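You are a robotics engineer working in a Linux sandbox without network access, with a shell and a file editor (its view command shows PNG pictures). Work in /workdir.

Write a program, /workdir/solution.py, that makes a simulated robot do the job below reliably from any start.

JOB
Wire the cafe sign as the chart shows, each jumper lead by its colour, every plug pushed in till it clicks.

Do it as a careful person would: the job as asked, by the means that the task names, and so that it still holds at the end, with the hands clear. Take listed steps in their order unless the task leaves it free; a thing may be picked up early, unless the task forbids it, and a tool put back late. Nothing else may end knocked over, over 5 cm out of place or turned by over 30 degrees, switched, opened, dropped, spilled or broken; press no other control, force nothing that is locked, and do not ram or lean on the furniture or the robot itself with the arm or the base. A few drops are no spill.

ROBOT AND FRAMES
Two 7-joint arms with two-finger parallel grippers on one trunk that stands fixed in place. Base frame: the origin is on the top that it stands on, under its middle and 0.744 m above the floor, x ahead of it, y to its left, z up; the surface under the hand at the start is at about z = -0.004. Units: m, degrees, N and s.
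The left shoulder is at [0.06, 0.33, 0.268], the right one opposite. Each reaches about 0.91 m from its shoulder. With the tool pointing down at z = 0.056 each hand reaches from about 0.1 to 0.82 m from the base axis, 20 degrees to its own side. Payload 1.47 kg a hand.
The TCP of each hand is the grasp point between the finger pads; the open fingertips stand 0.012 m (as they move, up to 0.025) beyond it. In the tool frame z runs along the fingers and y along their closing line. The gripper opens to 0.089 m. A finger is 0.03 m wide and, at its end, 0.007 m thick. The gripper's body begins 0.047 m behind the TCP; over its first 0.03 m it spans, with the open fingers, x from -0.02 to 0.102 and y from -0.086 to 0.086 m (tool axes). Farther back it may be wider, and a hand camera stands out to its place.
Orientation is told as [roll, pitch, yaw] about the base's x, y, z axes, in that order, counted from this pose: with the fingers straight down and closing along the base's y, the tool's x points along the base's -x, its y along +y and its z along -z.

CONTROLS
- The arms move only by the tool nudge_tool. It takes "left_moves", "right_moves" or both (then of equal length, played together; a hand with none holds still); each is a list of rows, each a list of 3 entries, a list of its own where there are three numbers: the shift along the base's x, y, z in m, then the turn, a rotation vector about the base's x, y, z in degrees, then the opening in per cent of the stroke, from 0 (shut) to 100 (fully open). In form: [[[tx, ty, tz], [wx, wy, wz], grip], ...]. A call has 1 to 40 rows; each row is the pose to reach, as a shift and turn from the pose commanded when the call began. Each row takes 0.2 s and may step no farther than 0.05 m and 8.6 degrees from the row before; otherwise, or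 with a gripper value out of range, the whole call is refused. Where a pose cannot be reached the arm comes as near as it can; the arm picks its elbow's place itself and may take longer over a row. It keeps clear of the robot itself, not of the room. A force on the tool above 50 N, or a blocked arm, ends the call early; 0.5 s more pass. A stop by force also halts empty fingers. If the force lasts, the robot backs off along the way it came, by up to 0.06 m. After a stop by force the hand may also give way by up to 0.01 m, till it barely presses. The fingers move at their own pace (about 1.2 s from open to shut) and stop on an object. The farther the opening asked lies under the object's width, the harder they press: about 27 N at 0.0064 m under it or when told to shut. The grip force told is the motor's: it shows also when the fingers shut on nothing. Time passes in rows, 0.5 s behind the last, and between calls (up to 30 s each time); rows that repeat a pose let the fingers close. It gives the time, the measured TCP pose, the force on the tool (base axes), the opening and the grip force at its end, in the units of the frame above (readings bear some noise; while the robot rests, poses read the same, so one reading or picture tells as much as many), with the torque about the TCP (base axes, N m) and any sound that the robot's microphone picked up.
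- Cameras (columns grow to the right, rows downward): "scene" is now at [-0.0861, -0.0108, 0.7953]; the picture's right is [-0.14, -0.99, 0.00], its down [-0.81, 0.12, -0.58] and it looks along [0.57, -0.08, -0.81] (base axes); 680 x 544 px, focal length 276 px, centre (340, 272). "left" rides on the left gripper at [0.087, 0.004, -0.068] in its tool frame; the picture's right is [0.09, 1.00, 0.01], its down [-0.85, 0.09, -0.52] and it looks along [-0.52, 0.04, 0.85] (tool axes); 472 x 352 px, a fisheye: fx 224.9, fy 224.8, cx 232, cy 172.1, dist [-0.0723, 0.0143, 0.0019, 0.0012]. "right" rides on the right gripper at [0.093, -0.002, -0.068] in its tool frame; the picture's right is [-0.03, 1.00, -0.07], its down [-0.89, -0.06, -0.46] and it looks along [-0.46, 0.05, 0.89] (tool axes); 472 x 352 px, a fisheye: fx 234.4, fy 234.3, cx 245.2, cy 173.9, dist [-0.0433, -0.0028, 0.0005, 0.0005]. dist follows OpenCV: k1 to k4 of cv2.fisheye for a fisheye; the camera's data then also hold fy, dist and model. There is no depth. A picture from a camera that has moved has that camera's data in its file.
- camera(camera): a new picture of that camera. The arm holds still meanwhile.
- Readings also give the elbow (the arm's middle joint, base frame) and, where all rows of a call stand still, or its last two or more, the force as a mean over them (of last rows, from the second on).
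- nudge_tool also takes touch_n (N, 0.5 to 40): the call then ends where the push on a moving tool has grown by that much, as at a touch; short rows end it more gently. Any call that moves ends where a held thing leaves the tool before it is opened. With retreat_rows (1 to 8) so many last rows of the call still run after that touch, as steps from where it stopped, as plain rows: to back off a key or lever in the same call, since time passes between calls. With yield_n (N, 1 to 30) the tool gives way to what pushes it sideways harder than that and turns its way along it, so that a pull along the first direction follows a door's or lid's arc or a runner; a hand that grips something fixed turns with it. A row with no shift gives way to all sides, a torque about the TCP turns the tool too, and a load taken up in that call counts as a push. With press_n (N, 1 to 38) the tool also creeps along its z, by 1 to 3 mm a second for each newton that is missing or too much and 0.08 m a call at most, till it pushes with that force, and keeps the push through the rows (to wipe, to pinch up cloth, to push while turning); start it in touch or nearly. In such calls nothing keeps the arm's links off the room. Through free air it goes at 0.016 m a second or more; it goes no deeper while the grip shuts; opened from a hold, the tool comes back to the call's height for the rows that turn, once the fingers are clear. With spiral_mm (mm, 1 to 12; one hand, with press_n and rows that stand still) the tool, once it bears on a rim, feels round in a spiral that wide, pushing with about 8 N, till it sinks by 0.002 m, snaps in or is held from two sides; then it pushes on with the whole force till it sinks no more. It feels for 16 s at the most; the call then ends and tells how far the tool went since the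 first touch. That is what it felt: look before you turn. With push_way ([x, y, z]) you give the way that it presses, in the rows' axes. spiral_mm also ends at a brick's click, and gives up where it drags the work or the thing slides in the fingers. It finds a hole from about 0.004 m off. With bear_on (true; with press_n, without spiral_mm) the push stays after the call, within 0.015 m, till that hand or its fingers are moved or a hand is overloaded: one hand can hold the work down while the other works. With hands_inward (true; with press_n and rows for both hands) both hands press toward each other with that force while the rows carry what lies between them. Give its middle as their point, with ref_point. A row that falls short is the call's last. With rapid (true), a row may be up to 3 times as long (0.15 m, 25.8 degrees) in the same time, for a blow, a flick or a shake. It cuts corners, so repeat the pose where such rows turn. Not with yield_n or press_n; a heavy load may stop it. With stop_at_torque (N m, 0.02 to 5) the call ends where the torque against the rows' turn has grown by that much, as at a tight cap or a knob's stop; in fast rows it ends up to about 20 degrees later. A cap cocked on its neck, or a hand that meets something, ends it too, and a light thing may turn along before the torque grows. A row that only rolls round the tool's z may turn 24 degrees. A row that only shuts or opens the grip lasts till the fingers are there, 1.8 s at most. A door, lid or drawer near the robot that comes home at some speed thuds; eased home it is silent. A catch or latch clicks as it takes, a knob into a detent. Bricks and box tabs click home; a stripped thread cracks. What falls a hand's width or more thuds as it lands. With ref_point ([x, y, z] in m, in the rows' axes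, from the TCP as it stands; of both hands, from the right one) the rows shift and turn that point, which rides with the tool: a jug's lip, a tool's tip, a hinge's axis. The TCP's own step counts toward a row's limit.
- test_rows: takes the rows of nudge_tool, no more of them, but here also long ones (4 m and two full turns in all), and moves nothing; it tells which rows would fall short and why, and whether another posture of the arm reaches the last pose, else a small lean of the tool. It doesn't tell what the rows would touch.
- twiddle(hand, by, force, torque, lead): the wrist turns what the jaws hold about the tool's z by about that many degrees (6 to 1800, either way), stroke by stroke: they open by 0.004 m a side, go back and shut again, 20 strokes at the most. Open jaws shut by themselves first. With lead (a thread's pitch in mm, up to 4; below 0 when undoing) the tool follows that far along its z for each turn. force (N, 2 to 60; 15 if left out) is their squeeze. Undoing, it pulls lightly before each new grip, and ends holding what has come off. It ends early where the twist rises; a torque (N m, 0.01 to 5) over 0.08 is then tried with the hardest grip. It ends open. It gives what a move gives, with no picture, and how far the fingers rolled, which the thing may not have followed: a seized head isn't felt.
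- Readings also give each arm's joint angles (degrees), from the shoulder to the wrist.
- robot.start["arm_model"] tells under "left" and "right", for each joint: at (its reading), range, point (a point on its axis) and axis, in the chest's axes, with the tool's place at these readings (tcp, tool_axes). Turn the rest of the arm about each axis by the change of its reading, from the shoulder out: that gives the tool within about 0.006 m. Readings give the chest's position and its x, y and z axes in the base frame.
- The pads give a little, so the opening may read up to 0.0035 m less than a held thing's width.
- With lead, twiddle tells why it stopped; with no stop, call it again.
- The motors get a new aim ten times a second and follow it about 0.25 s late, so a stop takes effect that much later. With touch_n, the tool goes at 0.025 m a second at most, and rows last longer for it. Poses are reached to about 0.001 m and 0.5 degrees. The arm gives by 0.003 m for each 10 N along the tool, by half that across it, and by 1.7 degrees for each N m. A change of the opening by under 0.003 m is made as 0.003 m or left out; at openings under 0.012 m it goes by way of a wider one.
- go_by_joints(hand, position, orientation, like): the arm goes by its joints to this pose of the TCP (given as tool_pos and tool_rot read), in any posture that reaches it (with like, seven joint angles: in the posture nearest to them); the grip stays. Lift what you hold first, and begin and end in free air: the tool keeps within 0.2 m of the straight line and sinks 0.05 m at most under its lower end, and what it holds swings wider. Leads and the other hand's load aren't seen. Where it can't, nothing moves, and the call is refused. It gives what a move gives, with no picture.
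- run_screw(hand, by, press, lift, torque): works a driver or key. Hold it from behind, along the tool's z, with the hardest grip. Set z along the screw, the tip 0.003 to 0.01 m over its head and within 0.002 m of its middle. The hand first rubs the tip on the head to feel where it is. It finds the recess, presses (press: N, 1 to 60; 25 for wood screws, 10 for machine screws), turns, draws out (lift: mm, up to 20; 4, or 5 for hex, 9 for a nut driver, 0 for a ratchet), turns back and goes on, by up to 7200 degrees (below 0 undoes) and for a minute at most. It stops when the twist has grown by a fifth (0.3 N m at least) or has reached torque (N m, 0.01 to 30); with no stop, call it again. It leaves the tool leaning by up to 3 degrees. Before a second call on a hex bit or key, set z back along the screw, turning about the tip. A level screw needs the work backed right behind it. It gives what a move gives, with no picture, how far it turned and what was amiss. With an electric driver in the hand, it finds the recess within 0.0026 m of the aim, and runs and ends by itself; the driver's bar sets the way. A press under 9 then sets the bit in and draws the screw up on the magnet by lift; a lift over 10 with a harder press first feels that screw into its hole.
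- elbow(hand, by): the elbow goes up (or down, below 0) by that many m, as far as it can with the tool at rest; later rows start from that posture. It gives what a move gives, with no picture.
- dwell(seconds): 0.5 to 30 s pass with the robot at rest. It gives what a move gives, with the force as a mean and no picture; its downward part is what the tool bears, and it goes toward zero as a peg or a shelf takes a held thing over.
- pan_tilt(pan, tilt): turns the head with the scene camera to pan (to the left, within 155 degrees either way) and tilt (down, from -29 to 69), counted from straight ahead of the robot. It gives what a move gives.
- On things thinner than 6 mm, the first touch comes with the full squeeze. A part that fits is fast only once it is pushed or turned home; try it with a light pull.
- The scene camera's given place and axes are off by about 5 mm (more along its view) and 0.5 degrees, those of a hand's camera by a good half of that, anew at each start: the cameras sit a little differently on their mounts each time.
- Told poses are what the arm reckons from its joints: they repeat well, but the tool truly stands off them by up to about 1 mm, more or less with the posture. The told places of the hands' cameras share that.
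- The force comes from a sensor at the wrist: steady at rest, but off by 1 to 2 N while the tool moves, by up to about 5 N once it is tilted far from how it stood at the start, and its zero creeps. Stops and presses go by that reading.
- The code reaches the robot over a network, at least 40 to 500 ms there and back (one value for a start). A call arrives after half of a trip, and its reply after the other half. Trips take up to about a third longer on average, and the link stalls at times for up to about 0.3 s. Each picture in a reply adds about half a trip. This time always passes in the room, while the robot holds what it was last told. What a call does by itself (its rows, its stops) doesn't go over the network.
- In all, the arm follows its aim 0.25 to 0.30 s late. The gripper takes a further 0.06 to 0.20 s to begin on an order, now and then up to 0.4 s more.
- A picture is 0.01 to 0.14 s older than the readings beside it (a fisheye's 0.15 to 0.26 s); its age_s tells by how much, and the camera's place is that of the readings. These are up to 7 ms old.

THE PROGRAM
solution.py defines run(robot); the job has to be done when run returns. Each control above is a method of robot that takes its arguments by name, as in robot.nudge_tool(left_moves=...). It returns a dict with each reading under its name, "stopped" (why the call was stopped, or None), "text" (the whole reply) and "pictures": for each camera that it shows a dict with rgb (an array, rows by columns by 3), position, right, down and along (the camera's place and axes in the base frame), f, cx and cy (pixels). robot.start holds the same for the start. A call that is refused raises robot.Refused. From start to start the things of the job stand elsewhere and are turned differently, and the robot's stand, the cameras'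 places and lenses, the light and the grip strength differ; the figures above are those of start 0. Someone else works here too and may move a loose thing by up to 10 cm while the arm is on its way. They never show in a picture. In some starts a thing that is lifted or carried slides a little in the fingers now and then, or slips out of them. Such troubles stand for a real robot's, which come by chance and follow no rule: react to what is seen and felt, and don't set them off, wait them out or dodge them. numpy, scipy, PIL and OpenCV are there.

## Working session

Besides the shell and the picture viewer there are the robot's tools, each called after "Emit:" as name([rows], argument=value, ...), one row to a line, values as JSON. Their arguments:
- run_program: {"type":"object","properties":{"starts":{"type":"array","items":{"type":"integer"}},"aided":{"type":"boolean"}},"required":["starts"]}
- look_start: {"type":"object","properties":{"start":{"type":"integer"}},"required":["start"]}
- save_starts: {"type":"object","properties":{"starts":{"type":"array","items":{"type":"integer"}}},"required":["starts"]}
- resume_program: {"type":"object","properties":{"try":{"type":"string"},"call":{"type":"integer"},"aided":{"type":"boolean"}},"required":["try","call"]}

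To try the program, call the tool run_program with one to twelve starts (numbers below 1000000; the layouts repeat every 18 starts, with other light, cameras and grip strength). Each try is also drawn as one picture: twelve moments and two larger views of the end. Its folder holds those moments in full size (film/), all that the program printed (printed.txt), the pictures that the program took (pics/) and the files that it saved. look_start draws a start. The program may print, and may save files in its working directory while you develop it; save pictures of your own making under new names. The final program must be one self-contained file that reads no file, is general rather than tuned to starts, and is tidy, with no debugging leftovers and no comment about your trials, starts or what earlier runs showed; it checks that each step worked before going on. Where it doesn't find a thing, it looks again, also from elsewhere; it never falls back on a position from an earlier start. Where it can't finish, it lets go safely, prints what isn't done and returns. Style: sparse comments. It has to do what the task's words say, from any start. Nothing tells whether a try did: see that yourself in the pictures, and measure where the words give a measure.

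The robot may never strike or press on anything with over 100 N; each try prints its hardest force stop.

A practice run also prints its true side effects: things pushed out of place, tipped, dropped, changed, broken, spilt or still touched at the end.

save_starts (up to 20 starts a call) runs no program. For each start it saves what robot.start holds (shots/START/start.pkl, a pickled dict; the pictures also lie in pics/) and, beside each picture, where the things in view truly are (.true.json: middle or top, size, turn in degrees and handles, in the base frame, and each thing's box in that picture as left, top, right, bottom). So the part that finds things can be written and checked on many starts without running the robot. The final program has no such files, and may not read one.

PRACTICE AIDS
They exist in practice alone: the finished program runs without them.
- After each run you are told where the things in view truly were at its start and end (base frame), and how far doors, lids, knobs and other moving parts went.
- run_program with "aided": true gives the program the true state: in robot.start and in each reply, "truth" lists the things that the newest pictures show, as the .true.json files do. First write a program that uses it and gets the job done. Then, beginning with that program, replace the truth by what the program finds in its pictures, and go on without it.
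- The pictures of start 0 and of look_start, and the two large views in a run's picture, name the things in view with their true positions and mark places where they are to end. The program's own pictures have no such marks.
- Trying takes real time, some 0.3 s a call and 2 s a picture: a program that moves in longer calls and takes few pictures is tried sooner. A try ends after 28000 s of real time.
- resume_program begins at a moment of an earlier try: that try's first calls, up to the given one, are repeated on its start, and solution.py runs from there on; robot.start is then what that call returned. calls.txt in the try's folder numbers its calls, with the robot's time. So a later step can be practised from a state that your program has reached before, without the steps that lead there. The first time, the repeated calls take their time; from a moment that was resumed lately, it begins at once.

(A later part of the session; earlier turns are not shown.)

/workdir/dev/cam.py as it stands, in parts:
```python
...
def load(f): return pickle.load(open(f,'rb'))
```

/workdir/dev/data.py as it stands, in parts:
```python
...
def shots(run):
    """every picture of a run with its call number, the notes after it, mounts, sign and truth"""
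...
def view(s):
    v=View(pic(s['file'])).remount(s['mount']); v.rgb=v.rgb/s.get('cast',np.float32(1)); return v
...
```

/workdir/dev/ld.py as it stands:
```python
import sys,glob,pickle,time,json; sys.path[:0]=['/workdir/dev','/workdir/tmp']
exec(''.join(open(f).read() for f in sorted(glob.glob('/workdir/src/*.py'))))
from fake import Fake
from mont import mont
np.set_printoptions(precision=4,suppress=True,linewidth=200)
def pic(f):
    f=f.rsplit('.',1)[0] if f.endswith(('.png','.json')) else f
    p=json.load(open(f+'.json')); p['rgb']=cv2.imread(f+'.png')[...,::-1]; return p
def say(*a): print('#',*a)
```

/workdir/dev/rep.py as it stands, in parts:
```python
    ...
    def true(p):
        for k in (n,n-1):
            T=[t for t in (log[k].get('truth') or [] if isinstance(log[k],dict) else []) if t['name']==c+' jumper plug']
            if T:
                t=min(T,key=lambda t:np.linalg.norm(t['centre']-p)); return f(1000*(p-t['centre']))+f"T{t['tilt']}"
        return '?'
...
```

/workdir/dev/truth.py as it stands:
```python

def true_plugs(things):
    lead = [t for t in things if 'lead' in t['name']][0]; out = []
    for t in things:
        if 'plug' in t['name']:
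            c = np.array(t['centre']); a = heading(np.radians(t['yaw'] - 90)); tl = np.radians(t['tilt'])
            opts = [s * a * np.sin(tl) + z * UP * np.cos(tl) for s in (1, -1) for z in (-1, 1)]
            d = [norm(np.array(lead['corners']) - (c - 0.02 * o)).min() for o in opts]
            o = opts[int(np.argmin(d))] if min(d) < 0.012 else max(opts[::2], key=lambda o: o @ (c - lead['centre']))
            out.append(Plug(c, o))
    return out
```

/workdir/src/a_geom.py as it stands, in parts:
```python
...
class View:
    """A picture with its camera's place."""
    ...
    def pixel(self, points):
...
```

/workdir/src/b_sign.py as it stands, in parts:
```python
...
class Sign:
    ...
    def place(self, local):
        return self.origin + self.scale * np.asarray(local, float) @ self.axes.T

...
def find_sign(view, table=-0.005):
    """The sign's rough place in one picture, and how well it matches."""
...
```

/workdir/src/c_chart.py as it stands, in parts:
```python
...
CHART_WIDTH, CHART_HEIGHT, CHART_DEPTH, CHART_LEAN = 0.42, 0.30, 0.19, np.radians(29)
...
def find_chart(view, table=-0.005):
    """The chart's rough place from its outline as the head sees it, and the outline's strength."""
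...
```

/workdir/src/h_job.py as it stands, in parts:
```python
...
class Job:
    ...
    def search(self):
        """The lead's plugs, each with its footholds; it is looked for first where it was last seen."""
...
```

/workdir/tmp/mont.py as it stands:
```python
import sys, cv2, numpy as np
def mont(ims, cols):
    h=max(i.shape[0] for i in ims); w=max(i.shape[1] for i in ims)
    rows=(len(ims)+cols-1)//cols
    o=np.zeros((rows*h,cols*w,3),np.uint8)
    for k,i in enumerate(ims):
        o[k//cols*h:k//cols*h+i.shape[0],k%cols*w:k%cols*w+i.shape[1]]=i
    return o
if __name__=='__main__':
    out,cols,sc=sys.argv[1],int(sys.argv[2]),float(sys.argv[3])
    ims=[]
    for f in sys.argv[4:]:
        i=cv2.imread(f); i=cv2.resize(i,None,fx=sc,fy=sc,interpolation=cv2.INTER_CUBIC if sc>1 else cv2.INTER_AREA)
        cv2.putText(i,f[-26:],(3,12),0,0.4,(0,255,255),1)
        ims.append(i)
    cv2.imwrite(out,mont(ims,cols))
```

View /workdir/runs/027_start5406/film.png

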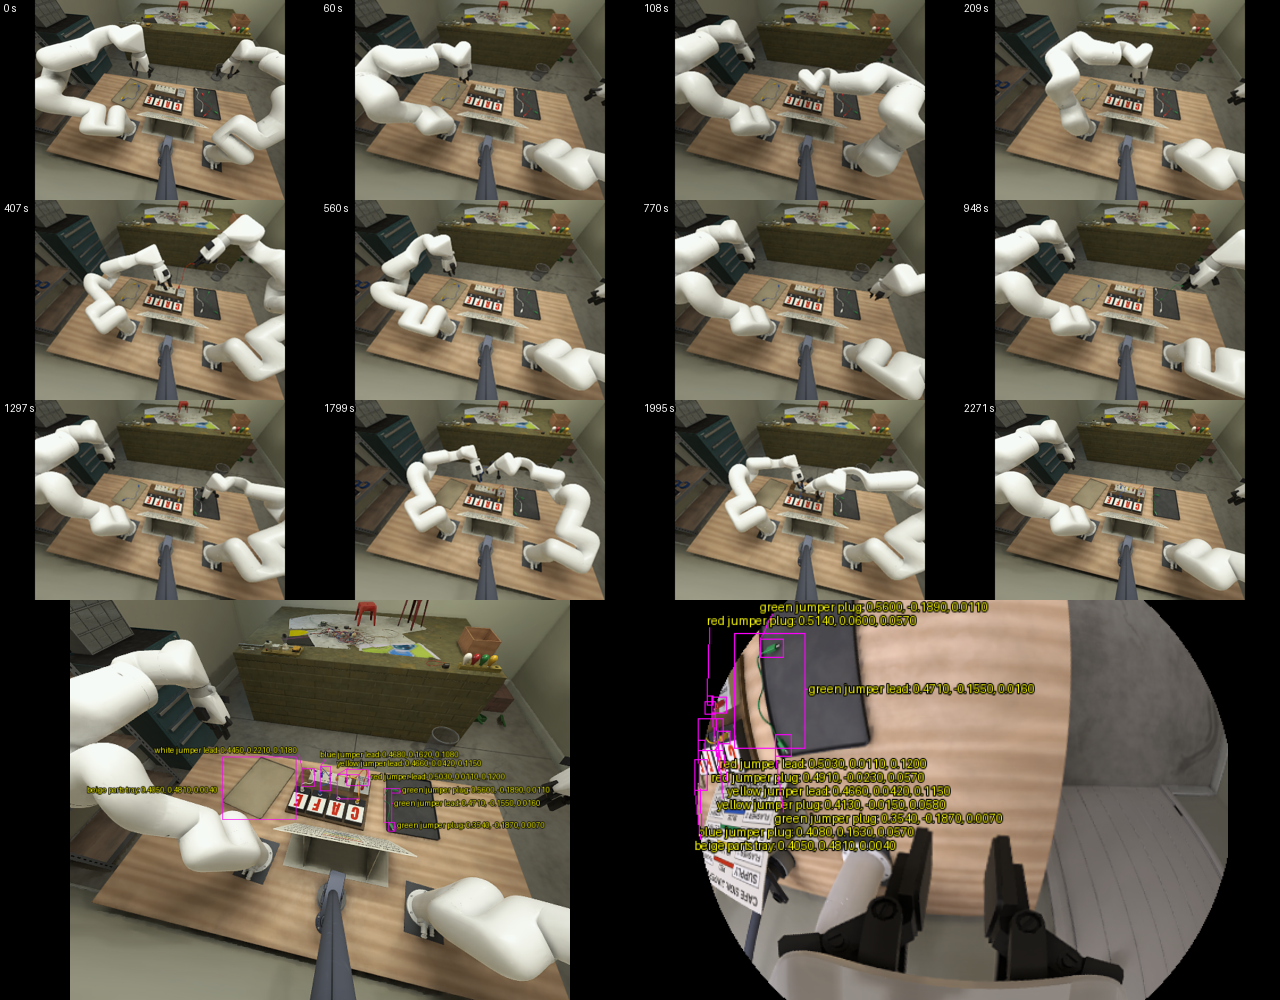

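```bash
cd /workdir && cat src/a_geom.py src/c_chart.py; sed -n 1,110p src/b_sign.py
```

```text
"""Wires the cafe sign with its jumper leads, as the chart shows."""
import functools
import itertools

import cv2
import numpy as np
from PIL import Image, ImageDraw, ImageFont
from scipy import ndimage
from scipy.optimize import least_squares, linear_sum_assignment
from scipy.sparse.csgraph import dijkstra
from scipy.spatial.transform import Rotation

HANDS = ("left", "right")
SIDE = {"left": 1.0, "right": -1.0}
OTHER = {"left": "right", "right": "left"}
UP = np.array([0.0, 0.0, 1.0])
TOOL_DOWN = np.diag([-1.0, 1.0, -1.0])
STROKE = 0.0888
COLOURS = {"red": (0.85, 0.16, 0.13), "yellow": (0.95, 0.8, 0.1), "green": (0.15, 0.62, 0.27),
           "blue": (0.14, 0.32, 0.85), "white": (1.0, 1.0, 1.0)}


class Trouble(Exception):
    """A step that didn't work."""


# ---------------------------------------------------------------- geometry

def unit(v):
    v = np.asarray(v, float)
    return v / (np.linalg.norm(v, axis=-1, keepdims=True) + 1e-12)


def norm(v):
    return np.linalg.norm(v, axis=-1)


def dot(a, b):
    return (a * b).sum(-1)


def heading(angle):
    return np.array([np.cos(angle), np.sin(angle), 0.0])


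def bearing(v):
    return float(np.arctan2(v[1], v[0]))


def wrap(angle):
    return (angle + np.pi) % (2 * np.pi) - np.pi


def turn(vector):
    return Rotation.from_rotvec(vector).as_matrix()


def turn_vector(matrix):
    return Rotation.from_matrix(matrix).as_rotvec()


def tool_axes(azimuth, tilt):
    """The tool with its camera side to the azimuth and its fingers tilted that way."""
    way = heading(azimuth)
    x = way * np.cos(tilt) + UP * np.sin(tilt)
    z = way * np.sin(tilt) - UP * np.cos(tilt)
    return np.column_stack([x, np.cross(z, x), z])


def box_distance(points, box):
    centre, axes, half = box
    out = np.abs((points - centre) @ axes) - half
    return norm(np.maximum(out, 0)) + np.minimum(out.max(-1), 0)


class View:
    """A picture with its camera's place."""

    def __init__(self, picture):
        self.rgb = np.asarray(picture["rgb"], np.float32)
        self.eye = np.array(picture["position"], float)
        axes = np.column_stack([picture[k] for k in ("right", "down", "along")])
        self.axes = Rotation.from_matrix(axes).as_matrix()
        self.told = (self.eye, self.axes)
        self.focal = np.array([picture["f"], picture.get("fy", picture["f"])], float)
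        self.centre = np.array([picture["cx"], picture["cy"]], float)
        self.dist = picture.get("dist")

    def remount(self, error):
        eye, axes = self.told
        self.eye = eye + axes @ error[:3]
        self.axes = axes @ turn(error[3:])
        return self

    def _stretch(self, angle):
        k, a = self.dist, angle * angle
        return 1 + a * (k[0] + a * (k[1] + a * (k[2] + a * k[3])))

    def pixel(self, points):
        c = (np.asarray(points, float) - self.eye) @ self.axes
        if self.dist is None:
            scale = 1 / np.maximum(c[..., 2], 1e-3)
        else:
            off = np.hypot(c[..., 0], c[..., 1]) + 1e-12
            angle = np.minimum(np.arctan2(off, c[..., 2]), 1.5)
            scale = angle * self._stretch(angle) / off
        return self.centre + self.focal * c[..., :2] * scale[..., None]

    def ray(self, pixels):
        xy = (np.asarray(pixels, float) - self.centre) / self.focal
        off = norm(xy)[..., None] + 1e-12
        angle = np.arctan(off)
        if self.dist is not None:
            for _ in range(12):
                angle = np.minimum(off / self._stretch(angle), 1.5)
        return np.concatenate([np.sin(angle) * xy / off, np.cos(angle)], -1) @ self.axes.T

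    def sees(self, points, margin=2):
        uv = self.pixel(points)
        size = np.array(self.rgb.shape[1::-1])
        ahead = unit(np.asarray(points) - self.eye) @ self.axes[:, 2] > 0.54
        return ahead & np.all((uv >= margin) & (uv < size - 1 - margin), -1)

    def sample(self, points, image=None):
        """The image's values at a 2-D array of points."""
        uv = self.pixel(points).astype(np.float32)
        image = self.rgb if image is None else image
        return cv2.remap(image, uv[..., 0], uv[..., 1], cv2.INTER_LINEAR)


def lattice(origin, down, across, rows, columns):
    return origin + rows[:, None, None] * down + columns[None, :, None] * across


def blur(image, sigma):
    return cv2.GaussianBlur(image, (0, 0), sigma)


# ---------------------------------------------------------------- the chart

CHART_WIDTH, CHART_HEIGHT, CHART_DEPTH, CHART_LEAN = 0.42, 0.30, 0.19, np.radians(29)


class Chart:
    """The chart's panel: the middle of its lower edge and its turn."""

    def __init__(self, origin, yaw):
        self.origin, self.yaw = np.array(origin, float), yaw
        self.ahead, self.across = heading(yaw), heading(yaw + np.pi / 2)
        self.rise = UP * np.cos(CHART_LEAN) - self.ahead * np.sin(CHART_LEAN)

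    def place(self, across, up):
        return self.origin + across * self.across + up * self.rise

    def boxes(self):
        panel = np.column_stack([self.across, self.rise, np.cross(self.across, self.rise)])
        return [(self.place(0, CHART_HEIGHT / 2), panel, np.array([CHART_WIDTH / 2, CHART_HEIGHT / 2, 0.004])),
                (self.origin - 0.15 * self.ahead + 0.1 * UP, turn(self.yaw * UP), np.array([0.04, 0.14, 0.1]))]


def find_chart(view, table=-0.005):
    """The chart's rough place from its outline as the head sees it, and the outline's strength."""
    shade = blur(np.log(view.rgb.min(-1) + 25), 1.0)
    slopes = [cv2.Sobel(shade, cv2.CV_32F, 1, 0) / 8, cv2.Sobel(shade, cv2.CV_32F, 0, 1) / 8]
    spots = np.array(list(itertools.product(np.arange(0.19, 0.38, 0.004), np.arange(-0.18, 0.18, 0.004), [table])))
    along = np.linspace(0.04, 0.96, 16)[:, None]
    best = (-1.0, None)
    for yaw in np.radians(np.arange(-30, 30.1, 1.0)):
        shape = Chart([0, 0, 0], yaw)
        top, foot = shape.place(0, CHART_HEIGHT), -CHART_DEPTH * shape.ahead
        half = shape.across * CHART_WIDTH / 2
        score = 0
        for a, b in ((top - half, top + half), (top + half, half), (-half, top - half), (half, -half),
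                     (foot - half, foot + half)):
            points = spots[:, None] + a + along * (b - a)
            way = unit(view.pixel(spots + b) - view.pixel(spots + a))
            gx, gy = (view.sample(points, s) for s in slopes)
            score = score + np.abs(np.clip(gx * way[:, 1:] - gy * way[:, :1], -0.1, 0.1).mean(1))
        if score.max() > best[0]:
            best = (score.max(), Chart(spots[score.argmax()], yaw))
    return best[1], best[0]


def lettering(text):
    sheet = Image.new("L", (900, 140))
    ImageDraw.Draw(sheet).text((10, 5), text, 255, ImageFont.load_default(100), stroke_width=3)
    return np.float32(sheet.crop(sheet.getbbox()))


def likeness(ink, name):
    """How well the ink of a box on the chart, at 2 pixels a millimetre, spells a name."""
    def match(image, shape, scale):
        shape = np.pad(cv2.resize(shape, None, fx=scale, fy=0.76 * scale, interpolation=cv2.INTER_AREA), 3)
        return cv2.matchTemplate(image, blur(shape, 1.2), cv2.TM_CCOEFF_NORMED).max()

    whole, last = lettering(name), lettering(name[-1])
    scales = np.array([206, 214, 222]) / whole.shape[1]
    return max(match(ink, whole, s) for s in scales) + max(match(ink[:, -54:], last, s) for s in scales)


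def read_chart(view, chart):
    """The chart's rows as (colour, socket, socket), if they can be made out."""
    rows, columns = np.arange(0.265, 0.03, -0.001), np.arange(-0.11, 0.11, 0.001)
    middle = view.sample(lattice(chart.origin, chart.rise, chart.across, rows, columns))
    middle /= np.percentile(middle, 70, (0, 1))
    labels, count = ndimage.label(ndimage.binary_opening(np.ptp(middle, axis=-1) > 0.22, np.ones((4, 4))))
    bars = [np.nonzero(labels == k + 1) for k in range(count)]
    bars = [(i, j) for i, j in bars if 115 < np.ptp(j) < 155]
    colours, drawn, seen = ["white"] * 5, [], []
    for i, j in bars:
        row = int(np.clip(round((0.236 - rows[i].mean()) / 0.0435), 0, 4))
        colours[row] = min(COLOURS, key=lambda name: norm(np.median(middle[i, j], 0) - COLOURS[name]))
        line = np.polyfit(columns[j], rows[i], 1)
        for end, across in ((-0.067, columns[j].min()), (0.067, columns[j].max())):
            drawn.append((end, -0.0435 * row, 1))
            seen.append(chart.place(across, np.polyval(line, across)))
    if set(colours) != set(COLOURS):
        return None
    across, up, origin = np.linalg.lstsq(drawn, seen)[0]
    scores = []
    for row, side in itertools.product(range(5), (-1, 1)):
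        box = origin + 0.131 * side * across + (0.0065 - 0.0435 * row) * up
        ink = -view.sample(lattice(box, up, across, np.arange(26, -27, -1) / 2000, np.arange(-120, 121) / 2000)).mean(-1)
        scores.append([likeness(ink, name) for name in SOCKETS])
    order = linear_sum_assignment(scores, maximize=True)[1]
    if min(score[k] for score, k in zip(scores, order)) < 0.9:
        return None
    names = [list(SOCKETS)[k] for k in order]
    return list(zip(colours, names[::2], names[1::2]))

# ---------------------------------------------------------------- the sign

LETTER_ROW = {"C": -0.1296, "A": -0.0432, "F": 0.0432, "E": 0.1296}
FLASHER_ROW = {"IN": -0.0600, "1": -0.0149, "2": 0.0236, "3": 0.0620, "4": 0.1005}
SOCKETS = {"SUPPLY": (0.0470, -0.1396, 0),
           **{"FLASHER " + name: (0.0709, v, 0) for name, v in FLASHER_ROW.items()},
           **{"LETTER " + name: (-0.0300, v, 0) for name, v in LETTER_ROW.items()}}
SIGN_HEIGHT, PRINT_LEVEL = 0.0475, -0.0006
# Lowest and highest corner in the sign's frame.
BLOCKS = {"base": ((-0.139, -0.182, -SIGN_HEIGHT), (0.139, 0.182, -0.030)),
          "letters": ((-0.129, -0.167, -SIGN_HEIGHT), (-0.012, 0.167, 0)),
          "flasher": ((0.042, -0.084, -SIGN_HEIGHT), (0.113, 0.121, 0)),
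          "supply": ((0.022, -0.171, -SIGN_HEIGHT), (0.127, -0.104, 0))}


class Sign:
    """The sign's board: the middle of its top, its turn and its size."""

    def __init__(self, origin, yaw, scale=1.0):
        self.origin, self.yaw, self.scale = np.array(origin, float), yaw, scale
        self.axes = turn(yaw * UP)

    def place(self, local):
        return self.origin + self.scale * np.asarray(local, float) @ self.axes.T

    def local(self, point):
        return (point - self.origin) @ self.axes / self.scale

    def moved(self, shift, angle):
        return Sign(self.place(shift), self.yaw + angle, self.scale)

    def socket(self, name):
        return self.place(SOCKETS[name])

    def boxes(self):
        return [(self.place(np.add(low, high) / 2), self.axes, self.scale * np.subtract(high, low) / 2)
                for low, high in BLOCKS.values()]


def within(name, u, v, margin=0.0):
    low, high = BLOCKS[name]
    return (u > low[0] + margin) & (u < high[0] - margin) & (v > low[1] + margin) & (v < high[1] - margin)


def sign_shade(u, v):
    """How light the sign's top is at these places of its frame."""
    shade = np.full(u.shape, 0.2, np.float32)
    shade[within("flasher", u, v)] = 0.8
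    shade[within("supply", u, v)] = 0.7
    for middle in LETTER_ROW.values():
        shade[(abs(u + 0.087) < 0.040) & (abs(v - middle) < 0.0355)] = 1.0
        shade[(abs(u + 0.087) < 0.031) & (abs(v - middle) < 0.014)] = 0.45
        shade[np.hypot(u + 0.030, v - middle) < 0.009] = 0.9
    return shade


def find_sign(view, table=-0.005):
    """The sign's rough place in one picture, and how well it matches."""
    step = 0.003
    best = (-1.0, None)
    pattern = sign_shade(*np.meshgrid(np.arange(-45, 42) * step, np.arange(-58, 59) * step, indexing="ij"))
    pattern = blur(pattern, 0.8)
    rows, columns = np.arange(-105, 106) * step, np.arange(-150, 151) * step
    for yaw in np.radians(np.arange(-36, 36.1, 1.5)):
        grid = lattice(np.array([0.48, 0, table + SIGN_HEIGHT]), heading(yaw), heading(yaw + np.pi / 2), rows, columns)
        match = cv2.matchTemplate(view.sample(grid).min(-1), pattern, cv2.TM_CCOEFF_NORMED)
        _, score, _, (j, i) = cv2.minMaxLoc(match)
        if score > best[0]:
            best = (score, Sign(grid[i + 45, j + 58], yaw))
    return best[1], best[0]


def dark_dots(view, sign):
    """The places of hole-sized dark dots in the plane of the sign's top."""
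    step = 0.0006
    grid = lattice(sign.origin, *sign.axes.T[:2], np.arange(-0.15, 0.19, step), np.arange(-0.26, 0.26, step))
    disc = blur(np.float32(np.hypot(*np.mgrid[-11:12, -11:12]) * step > 0.003), 1.6)
    match = cv2.matchTemplate(np.pad(view.sample(grid).mean(-1), 11, "edge"), disc, cv2.TM_CCOEFF_NORMED)
    i, j = np.nonzero(((match == ndimage.maximum_filter(match, 9)) & (match > 0.6) & view.sees(grid, 6))[1:-1, 1:-1])
    i, j = i + 1, j + 1
    dots = grid[i, j]
    for (di, dj), axis in zip(((1, 0), (0, 1)), sign.axes.T):
        before, after = match[i - di, j - dj], match[i + di, j + dj]
        dots += np.outer(step * (after - before) / (4 * match[i, j] - 2 * before - 2 * after + 1e-9), axis)
    return dots


def spot_holes(view, sign):
    """The pixels of the sockets' holes that a picture shows, by name."""
    dots = dark_dots(view, sign)
    if len(dots) < 5:
        return {}
    rays = sign.place(list(SOCKETS.values())) - view.eye
    due = view.eye + rays * (dots[0, 2] - view.eye[2]) / rays[:, 2:]
    seen, due = dots @ (1, 1j, 0), due @ (1, 1j, 0)
    best = (0, None, None)
    for a, b in itertools.combinations(due, 2):
        stretch = (seen[None, :] - seen[:, None]) / (b - a)
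        for i, j in zip(*np.nonzero(abs(stretch - 1) < 0.13)):
            miss = abs((seen[i] + stretch[i, j] * (due - a))[:, None] - seen)
            score = np.maximum(1 - (miss.min(1) / 0.003) ** 2, 0).sum()
            if score > best[0]:
                best = (score, miss.argmin(1), miss.min(1))
    if best[0] < 4.5:
        return {}
    return {name: view.pixel(dots[k]) for name, k, miss in zip(SOCKETS, *best[1:]) if miss < 0.0025}


def fit_sign(sign, sightings):
```

```bash
cd /workdir && ls dev shots | head -80; cat dev/t_all.py; cat dev/pics.py; ls runs/027_start5400 runs/027_start5400/pics | head -30
```

```text
dev:
aid.py
all.sh
base.py
brief.sh
cam.py
catches.py
data.py
e1.py
e2.py
e3.py
e4.py
e5.py
e6.py
fake.py
faults.py
giveup.py
held.py
hooks.py
inhand.py
kin0.py
landings.py
ld.py
moves.py
pics.py
rep.py
resume.py
slides.py
t_all.py
t_coarse.py
t_cost.py
t_face.py
t_foot.py
t_hand.py
t_hang.py
t_held.py
t_ik.py
t_lie.py
t_plan.py
t_survey.py
tr.sh
truth.py
white.py

shots:
0
1
10
11
12
13
14
15
16
17
2
3
4
5
6
7
8
9
# whole job on the kinematic stand-in, perception replaced by the saved true places
exec(open('/workdir/dev/ld.py').read()); exec(open('/workdir/dev/truth.py').read())
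import traceback
W=[('red','SUPPLY','FLASHER IN')]+[(c,'FLASHER '+n,'LETTER '+l) for c,n,l in zip(['yellow','green','blue','white'],'1234','CAFE')]
def say(*a):
    if a[0]=='plan': print(' ',a[1][0][0]+a[1][0][-1],a[2].round().astype(int).tolist(),f'{a[3]:.0f} g{a[5]*1000:.0f}',end='',sep='')
    if a[0]=='approach' and (a[1] or a[3]>0.15): print(f' t{a[1]}/{a[3]:.1f}',end='')
    if a[0]=='pick': print(' |',a[2][0],end='')
def grip(s,h,o): s.opening[h]=o; s.state[h+'_opening']=s.robot.st[h+'_opening']=max(o,0.0124); return max(o,0.0124)
Rig.grip=grip; Rig.look=lambda s,c: View(s.robot.start['pictures'][c])
def search(j):
    T=[t for t in j.things if t['name'].startswith(j.colour)]
    lead=[t for t in T if 'lead' in t['name']]
    c=np.array(lead[0]['centre']) if lead else np.array([0.45,0.35 if j.colour in('yellow','blue') else -0.35,0.003])
    j.now=[Plug(c+(s*0.115,rng.normal(0,.02),0.004),heading(np.pi*(s<0)+rng.normal(0,.5)),score=1) for s in (1,-1)]
    return [(p,[(rng.exponential(0.03),0,0)]) for p in j.now]
Job.straddle=lambda j,h,p,pl: j.rig.glide({h:[ACROSS.pose(p.centre,bearing(p.axis),0)]}); Job.search=search; Job.lying=lambda j,v,p,r,*a: sorted(j.now,key=lambda q:norm(q.centre-p))
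def find_hanging(s,place):
    global H
    if len(s)==2: H=Plug(place+rng.normal(0,.01,3),rng.normal(0,.16,3)*(1,1,0)-UP,score=1)
    return H
find_held=lambda s,due,a: (len(s)<2 and J.has_plug('left') and J.has_plug('right') and print(' noside',end=''),Plug(due.centre,due.axis,score=1))[1]
Job.follow_sign=lambda j,v: False
def push_in(j,h,n): j.rig.glide({h:[j.courses[h].above(j.holds[h],HOME_HEIGHT,0)]}); return True
Job.push_in=push_in
for n in map(int,sys.argv[1:]):
    rng=np.random.default_rng(n); f=Fake(globals(),n%18); f.st['stopped']=None; J=job=Job(f); sc=View(f.start['pictures']['scene']); job.sign,m=find_sign(sc); job.chart,o=find_chart(sc)
    job.things=[t for g in glob.glob(f'shots/{n%18}/pics/*.true.json') for t in (lambda d:d['things'] if isinstance(d,dict) else d)(json.load(open(g)))]
    job.signs={h:job.sign for h in HANDS}; job.wiring=W; job.refurnish(); t=time.time(); print(n,f'{m:.2f} {o:.2f} ',end='')
    try:
        job.rig.park(*HANDS)
        for h in HANDS: print(''.join('+' if job.rig.look_at(h,job.sign.place((0.02,SIDE[h]*v,0)),d,np.degrees(job.sign.yaw)+SIDE[h]*a,tl) else '-' for v,d,a,tl in SURVEY[:6]),end=' ')
        print('+' if job.rig.look_at('right',job.chart.place(0,0.18),0.28,np.degrees(job.chart.yaw),-49,10) else '-',end='')
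    except Trouble as e: print(' !!',e,end='')
    for job.colour,*ends in W:
        try:
            job.courses={}
            while not set(ends)<=set(job.plugged): job.advance(tuple(ends))
        except Trouble as e:
            print(' !!',e,[x.lineno for x in traceback.extract_tb(e.__traceback__)][1],[x.name for x in traceback.extract_tb(e.__traceback__)][2],end=''); job.plugged+=ends; job.refurnish()
            for h in HANDS: f.setq(h,PARKED); job.rig.state.update(f.st); job.rig.grip(h,OPEN)
    print(f' {time.time()-t:.0f}s',flush=True)
# pics.py run scale cols call... : montage of the pictures taken at these calls
exec(open('/workdir/dev/data.py').read())
S=shots('runs/'+sys.argv[1]); sc=float(sys.argv[2]); ims=[]
for n in map(int,sys.argv[4:]):
    s=min(S,key=lambda s:abs(s['n']-n)); im=cv2.resize(cv2.imread(s['file']),None,fx=sc,fy=sc,interpolation=cv2.INTER_CUBIC); cv2.putText(im,f"{s['n']} {s['hand']}",(3,14),0,0.5,(0,255,255),1); ims.append(im)
cv2.imwrite('tmp/v.png',mont(ims,int(sys.argv[3])))
runs/027_start5400:
calls.txt
film
film.png
log.pkl
pics
printed.txt
solution.py
trace.txt

runs/027_start5400/pics:
000_left.json
000_left.png
000_right.json
000_right.png
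000_scene.json
000_scene.png
001_scene.json
001_scene.png
012_scene.json
012_scene.png
022_scene.json
022_scene.png
028_scene.json
028_scene.png
037_left.json
037_left.png
040_left.json
040_left.png
045_left.json
```

```bash
cd /workdir && cat dev/data.py dev/ld.py dev/fake.py dev/truth.py; cat > dev/t_chart.py <<'E'
exec(open('/workdir/dev/data.py').read())
for run in sys.argv[1:]:
    S=shots(run)
    for s in S:
        if s['hand']=='scene':
            v=s['view'] if 'view' in s else None
            print(run,s['n'],s.keys())
            break
E
python3 dev/t_chart.py runs/027_start5400
```

```text
exec(open('/workdir/dev/ld.py').read()); exec(open('/workdir/dev/truth.py').read())
import re,os
def shots(run):
    """every picture of a run with its call number, the notes after it, mounts, sign and truth"""
    log=pickle.load(open(run+'/log.pkl','rb')); files=[f for f in sorted(glob.glob(run+'/pics/*.png'),key=lambda f:int(os.path.basename(f).split('_')[0])) if '/000_' not in f]
    lines=open(run+'/trace.txt').read().split('\n'); mount={}; signs={}; notes={}; n=0
    for l in lines:
        m=re.match(r'# sign (\w+) (\[.*?\]) (\S+) (\S+) (\[.*?\])',l)
        if m: mount[m[1]]=np.array(eval(m[5])); signs[m[1]]=Sign(eval(m[2]),float(m[3]),float(m[4]))
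        if l.startswith('#'): notes.setdefault(n,[]).append(l[2:])
        elif l[:1].isdigit(): n=int(l.split()[0])
    out=[]; st={}; files=iter(files)
    for n,name,kw,rep in log:
        if isinstance(rep,str): continue
        st={**st,**rep}
        if name=='camera':
            f=next(files); h=kw['camera']
            out.append(dict(n=n,file=f,hand=h,notes=notes.get(n,[]),later=notes.get(n+1,[]),mount=mount.get(h,np.zeros(6)),sign=signs.get(h),state=st,truth=rep.get('truth') or []))
    for h in signs:
        cast=colour_cast([view(s) for s in [s for s in out if s['hand']==h][:5]],signs[h])
        for s in out:
            if s['hand']==h: s['cast']=cast
    return out
def view(s):
    v=View(pic(s['file'])).remount(s['mount']); v.rgb=v.rgb/s.get('cast',np.float32(1)); return v
def tplugs(s,c):
    t=[x for x in s['truth'] if x['name'].startswith(c)]
    return true_plugs(t) if any('lead' in x['name'] for x in t) else []
import sys,glob,pickle,time,json; sys.path[:0]=['/workdir/dev','/workdir/tmp']
exec(''.join(open(f).read() for f in sorted(glob.glob('/workdir/src/*.py'))))
from fake import Fake
from mont import mont
np.set_printoptions(precision=4,suppress=True,linewidth=200)
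def pic(f):
    f=f.rsplit('.',1)[0] if f.endswith(('.png','.json')) else f
    p=json.load(open(f+'.json')); p['rgb']=cv2.imread(f+'.png')[...,::-1]; return p
def say(*a): print('#',*a)
import pickle, numpy as np
class Fake:
    """kinematic stand-in for planning tests"""
    class Refused(Exception): pass
    def __init__(s, G, n):
        s.G = G; s.start = pickle.load(open(f'/workdir/shots/{n}/start.pkl', 'rb')); s.st = dict(s.start)
        s.arms = {h: G['Arm'](h, s.start) for h in ('left', 'right')}; s.calls = 0
    def setq(s, h, q):
        (p,), (R,) = s.arms[h].pose(q)
        s.st[h+'_tool_pos'] = p.tolist(); s.st[h+'_tool_rot'] = s.G['Rotation'].from_matrix(R @ s.G['TOOL_DOWN']).as_euler('xyz', degrees=True).tolist(); s.st[h+'_joint angles'] = np.degrees(q).tolist()
    def go_by_joints(s, hand, position, orientation, like):
        s.calls += 1; s.setq(hand, np.radians(like)); return dict(s.st)
    def nudge_tool(s, **kw):
        s.calls += 1
        for h in ('left', 'right'):
            if h+'_moves' in kw:
                p, R = s.G['told_pose'](s.st, h)
                poses = [(p+r[0], s.G['turn'](np.radians(r[1])) @ R) for r in kw[h+'_moves']]
                s.setq(h, s.arms[h].follow(np.radians(s.st[h+'_joint angles'])[None], poses)[-1, 0])
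        return dict(s.st)
    def dwell(s, **kw): return dict(s.st)
    def camera(s, **kw): return dict(s.st)

def true_plugs(things):
    lead = [t for t in things if 'lead' in t['name']][0]; out = []
    for t in things:
        if 'plug' in t['name']:
            c = np.array(t['centre']); a = heading(np.radians(t['yaw'] - 90)); tl = np.radians(t['tilt'])
            opts = [s * a * np.sin(tl) + z * UP * np.cos(tl) for s in (1, -1) for z in (-1, 1)]
            d = [norm(np.array(lead['corners']) - (c - 0.02 * o)).min() for o in opts]
            o = opts[int(np.argmin(d))] if min(d) < 0.012 else max(opts[::2], key=lambda o: o @ (c - lead['centre']))
            out.append(Plug(c, o))
    return out
runs/027_start5400 1 dict_keys(['n', 'file', 'hand', 'notes', 'later', 'mount', 'sign', 'state', 'truth'])
```

```bash
cd /workdir && cat > dev/t_chart.py <<'E'
exec(open('/workdir/dev/data.py').read())
ims=[]
for run in sys.argv[1:]:
    S=shots(run); n=int(run.split('start')[1])%18
    T=[t for g in glob.glob(f'shots/{n}/pics/*.true.json') for t in (lambda d:d['things'] if isinstance(d,dict) else d)(json.load(open(g))) if 'chart' in t['name']]
    print(run,n,[(t['centre'],t['yaw'],t.get('size')) for t in T[:1]])
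    for s in S:
        if s['hand']=='scene':
            v=view(s); c,o=find_chart(v); sg,m=find_sign(v)
            print('  ',s['n'],c.origin,np.degrees(c.yaw).round(1),round(float(o),3),'sign',sg.origin,np.degrees(sg.yaw).round(1))
            im=cv2.resize(cv2.imread(s['file']),None,fx=2,fy=2)
            P=[c.place(a*CHART_WIDTH/2,u*CHART_HEIGHT) for a,u in((-1,0),(1,0),(1,1),(-1,1))]
            cv2.polylines(im,[np.int32(v.pixel(P)*2)],True,(0,255,0),1)
    ims.append(im[450:1088,250:1100])
cv2.imwrite('tmp/v.png',mont(ims,2))
E
python3 dev/t_chart.py runs/027_start5400 runs/027_start5406
```

```text
runs/027_start5400 0 []
   1 [ 0.37  -0.12  -0.005] 1.0 0.255 sign [ 0.5113 -0.0502  0.0425] 1.5
   10 [ 0.37  -0.124 -0.005] 0.0 0.254 sign [ 0.513  -0.054   0.0425] 0.0
   18 [ 0.27  -0.012 -0.005] 0.0 0.273 sign [ 0.5113 -0.0502  0.0425] 1.5
   23 [ 0.266 -0.004 -0.005] 1.0 0.257 sign [ 0.513  -0.054   0.0425] 0.0
runs/027_start5406 6 []
   1 [ 0.334  0.044 -0.005] 1.0 0.289 sign [0.4438 0.1221 0.0425] 1.5
   10 [ 0.298  0.012 -0.005] -2.0 0.286 sign [0.4438 0.1221 0.0425] 1.5
   107 [ 0.274  0.032 -0.005] 5.0 0.312 sign [0.4438 0.1221 0.0425] 1.5
   110 [ 0.298  0.012 -0.005] -2.0 0.286 sign [0.4438 0.1221 0.0425] 1.5
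```

View /workdir/tmp/v.png

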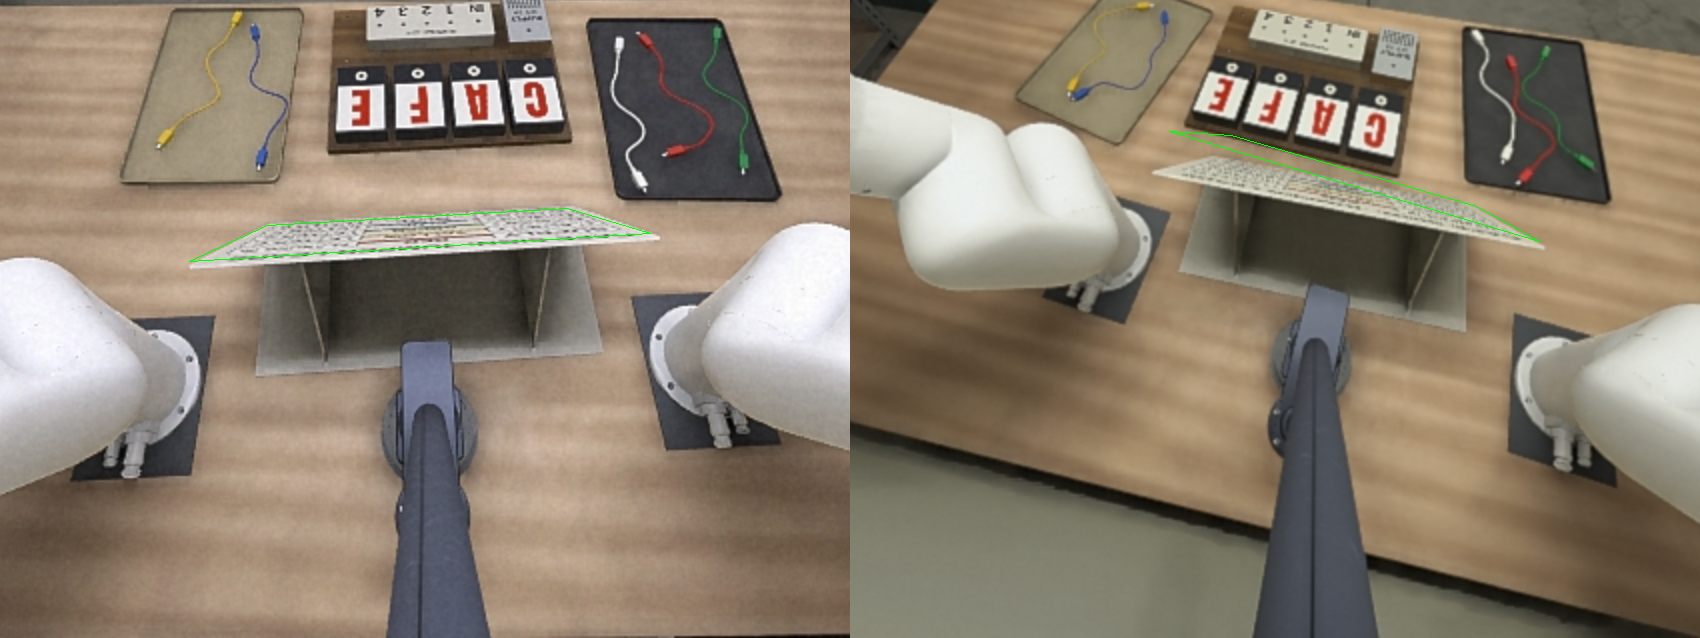

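Emit:
save_starts(starts=[18000,18001,18002,18003,18004,18005,18006,18007,18008,18009,18010,18011,18012,18013,18014,18015,18016,18017])

```text
shots/18000: start.pkl, pics/000_scene.true.json, pics/000_right.true.json, pics/000_left.true.json
shots/18001: start.pkl, pics/000_scene.true.json, pics/000_right.true.json, pics/000_left.true.json
shots/18002: start.pkl, pics/000_scene.true.json, pics/000_right.true.json, pics/000_left.true.json
shots/18003: start.pkl, pics/000_scene.true.json, pics/000_right.true.json, pics/000_left.true.json
shots/18004: start.pkl, pics/000_scene.true.json, pics/000_right.true.json, pics/000_left.true.json
shots/18005: start.pkl, pics/000_scene.true.json, pics/000_right.true.json, pics/000_left.true.json
shots/18006: start.pkl, pics/000_scene.true.json, pics/000_right.true.json, pics/000_left.true.json
shots/18007: start.pkl, pics/000_scene.true.json, pics/000_right.true.json, pics/000_left.true.json
shots/18008: start.pkl, pics/000_scene.true.json, pics/000_right.true.json, pics/000_left.true.json
shots/18009: start.pkl, pics/000_scene.true.json, pics/000_right.true.json, pics/000_left.true.json
shots/18010: start.pkl, pics/000_scene.true.json, pics/000_right.true.json, pics/000_left.true.json
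shots/18011: start.pkl, pics/000_scene.true.json, pics/000_right.true.json, pics/000_left.true.json
shots/18012: start.pkl, pics/000_scene.true.json, pics/000_right.true.json, pics/000_left.true.json
shots/18013: start.pkl, pics/000_scene.true.json, pics/000_right.true.json, pics/000_left.true.json
shots/18014: start.pkl, pics/000_scene.true.json, pics/000_right.true.json, pics/000_left.true.json
shots/18015: start.pkl, pics/000_scene.true.json, pics/000_right.true.json, pics/000_left.true.json
shots/18016: start.pkl, pics/000_scene.true.json, pics/000_right.true.json, pics/000_left.true.json
shots/18017: start.pkl, pics/000_scene.true.json, pics/000_right.true.json, pics/000_left.true.json
```

```bash
cd /workdir && cat > dev/scenes.py <<'E'
exec(open('/workdir/dev/ld.py').read())
import hashlib,re,os
def scenes():
    out={}
    for f in sorted(glob.glob('shots/*/pics/*_scene.png')+glob.glob('runs/*/pics/*_scene.png')):
        m=re.search(r'(?:shots/|start)(\d+)',f)
        if not m: continue
        out.setdefault(hashlib.md5(open(f,'rb').read()).hexdigest(),(int(m[1])%18,int(m[1]),f))
    return sorted(out.values())
def chart_truth(n):
    T=[t for g in glob.glob(f'shots/{n}/pics/*.true.json') for t in (lambda d:d['things'] if isinstance(d,dict) else d)(json.load(open(g))) if 'chart' in t['name']]
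    return T[0] if T else None
E
cat > tmp/x.py <<'E'
exec(open('/workdir/dev/scenes.py').read())
S=scenes(); print(len(S))
for l in range(18):
    for n in (l,18000+l):
        t=chart_truth(n)
        if t: print('truth',n,{k:v for k,v in t.items() if k in('centre','yaw','size')})
    print(l,' '.join(f"{c.origin[0]*1000:.0f},{c.origin[1]*1000:.0f},{np.degrees(c.yaw):.0f}:{o*100:.0f}" for c,o in (find_chart(View(pic(f))) for L,n,f in S if L==l)))
E
time python3 tmp/x.py
```

```text
156
truth 18000 {'centre': [0.17, 0.002, 0.129], 'size': [0.42, 0.193, 0.265], 'yaw': 91.0}
0 278,0,1:36 278,-4,1:37 278,0,1:36 278,0,1:36 278,0,1:36 282,4,1:35 278,4,1:39 278,0,1:36 278,0,1:36 370,-120,0:25 370,-120,1:25 370,-124,0:25 270,-12,0:27 266,-4,1:26 270,4,1:35
1 302,-28,4:36 310,-48,3:36 310,-44,3:35 310,-40,3:34 306,-32,3:40 306,-32,3:40 306,-32,3:39 294,-24,4:47
truth 2 {'centre': [0.19, 0.038, 0.13], 'size': [0.42, 0.193, 0.265], 'yaw': 89.0}
truth 18002 {'centre': [0.19, 0.038, 0.13], 'size': [0.42, 0.193, 0.265], 'yaw': 89.0}
2 290,48,0:38 290,36,-1:38 290,40,-1:38 282,36,-1:38 282,36,-1:37 282,36,-1:37 290,48,0:36
3 302,-28,3:37 306,-24,4:36 306,-24,4:36 306,-24,4:35 298,-28,3:33
truth 4 {'centre': [0.192, 0.027, 0.127], 'size': [0.42, 0.193, 0.265], 'yaw': 78.0}
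4 282,4,-12:30 282,4,-12:30 282,0,-13:31 286,12,-12:31 286,12,-12:30 282,8,-13:32 282,8,-13:32 294,8,-12:35
truth 5 {'centre': [0.19, -0.031, 0.131], 'size': [0.42, 0.193, 0.265], 'yaw': 86.0}
5 282,-40,-4:37 282,-40,-4:37 282,-40,-4:36 282,-40,-4:37 282,-40,-4:37 282,-40,-4:37 282,-40,-4:36 282,-40,-4:37 282,-40,-4:37 294,-28,-4:39 294,-28,-4:39 294,-28,-4:39 282,-28,-4:45 282,-28,-4:45 282,-28,-4:45 282,-40,-4:39
6 270,12,5:36 270,12,5:36 270,12,5:36 270,12,5:36 334,44,1:29 334,44,1:29 298,12,-2:29 274,32,5:31 298,12,-2:29 342,36,1:28
7 274,-40,0:36 274,-44,0:33 274,-44,0:32 274,-44,0:31 274,-40,-1:33
8 286,24,9:37 282,36,10:37 282,36,10:36 286,24,9:36 282,36,10:36 282,36,11:39 282,36,11:39 282,36,11:37 274,40,10:38
truth 9 {'centre': [0.203, 0.038, 0.13], 'size': [0.42, 0.193, 0.265], 'yaw': 99.0}
9 302,68,10:41 302,68,10:40 302,68,10:40 302,60,10:38 302,60,10:38 302,56,10:34 302,56,10:34 298,52,10:44 298,52,10:44 298,52,10:43 290,64,10:45
10 290,-8,2:39 286,0,2:29 290,-12,2:25 282,0,2:38 282,-4,2:37 282,-4,2:37 282,-4,2:35 298,-12,2:29
11 270,4,8:40 266,4,9:36 266,4,9:36 266,8,9:34 266,12,8:40
truth 18012 {'centre': [0.173, -0.022, 0.13], 'size': [0.42, 0.193, 0.265], 'yaw': 93.0}
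12 274,-20,3:36 266,-16,3:34 266,-16,3:34 266,-8,4:34 266,-16,3:34 266,-8,4:34 266,-8,4:34 266,-12,4:38 266,-12,4:38 266,-12,4:37 274,-20,3:39
13 274,20,-3:40 274,20,-3:40 274,20,-3:39 278,24,-2:36 278,24,-2:36 278,24,-2:35 262,16,-3:36 262,16,-3:36 262,16,-3:37 266,20,-2:30
14 274,-20,7:34 274,-24,7:33 274,-24,7:33 282,-24,8:37 282,-24,8:37 282,-24,8:36 278,-16,8:36
15 258,-28,0:35 258,-28,0:35 258,-28,0:35 258,-32,-1:36 258,-32,-1:36 262,-28,0:36 346,-148,-11:29
truth 16 {'centre': [0.183, -0.034, 0.127], 'size': [0.42, 0.193, 0.265], 'yaw': 85.0}
truth 18016 {'centre': [0.183, -0.034, 0.127], 'size': [0.42, 0.193, 0.265], 'yaw': 85.0}
16 278,-32,-4:38 278,-32,-4:38 274,-40,-5:37 282,-56,-6:35 282,-56,-6:35 282,-56,-6:34 290,-40,-5:33
17 266,-4,2:40 266,-4,2:40 266,-4,2:38 270,-12,2:30 270,-12,2:30 270,-12,2:30 278,-20,1:33
real	4m11.429s
user	4m10.010s
sys	0m0.888s
```

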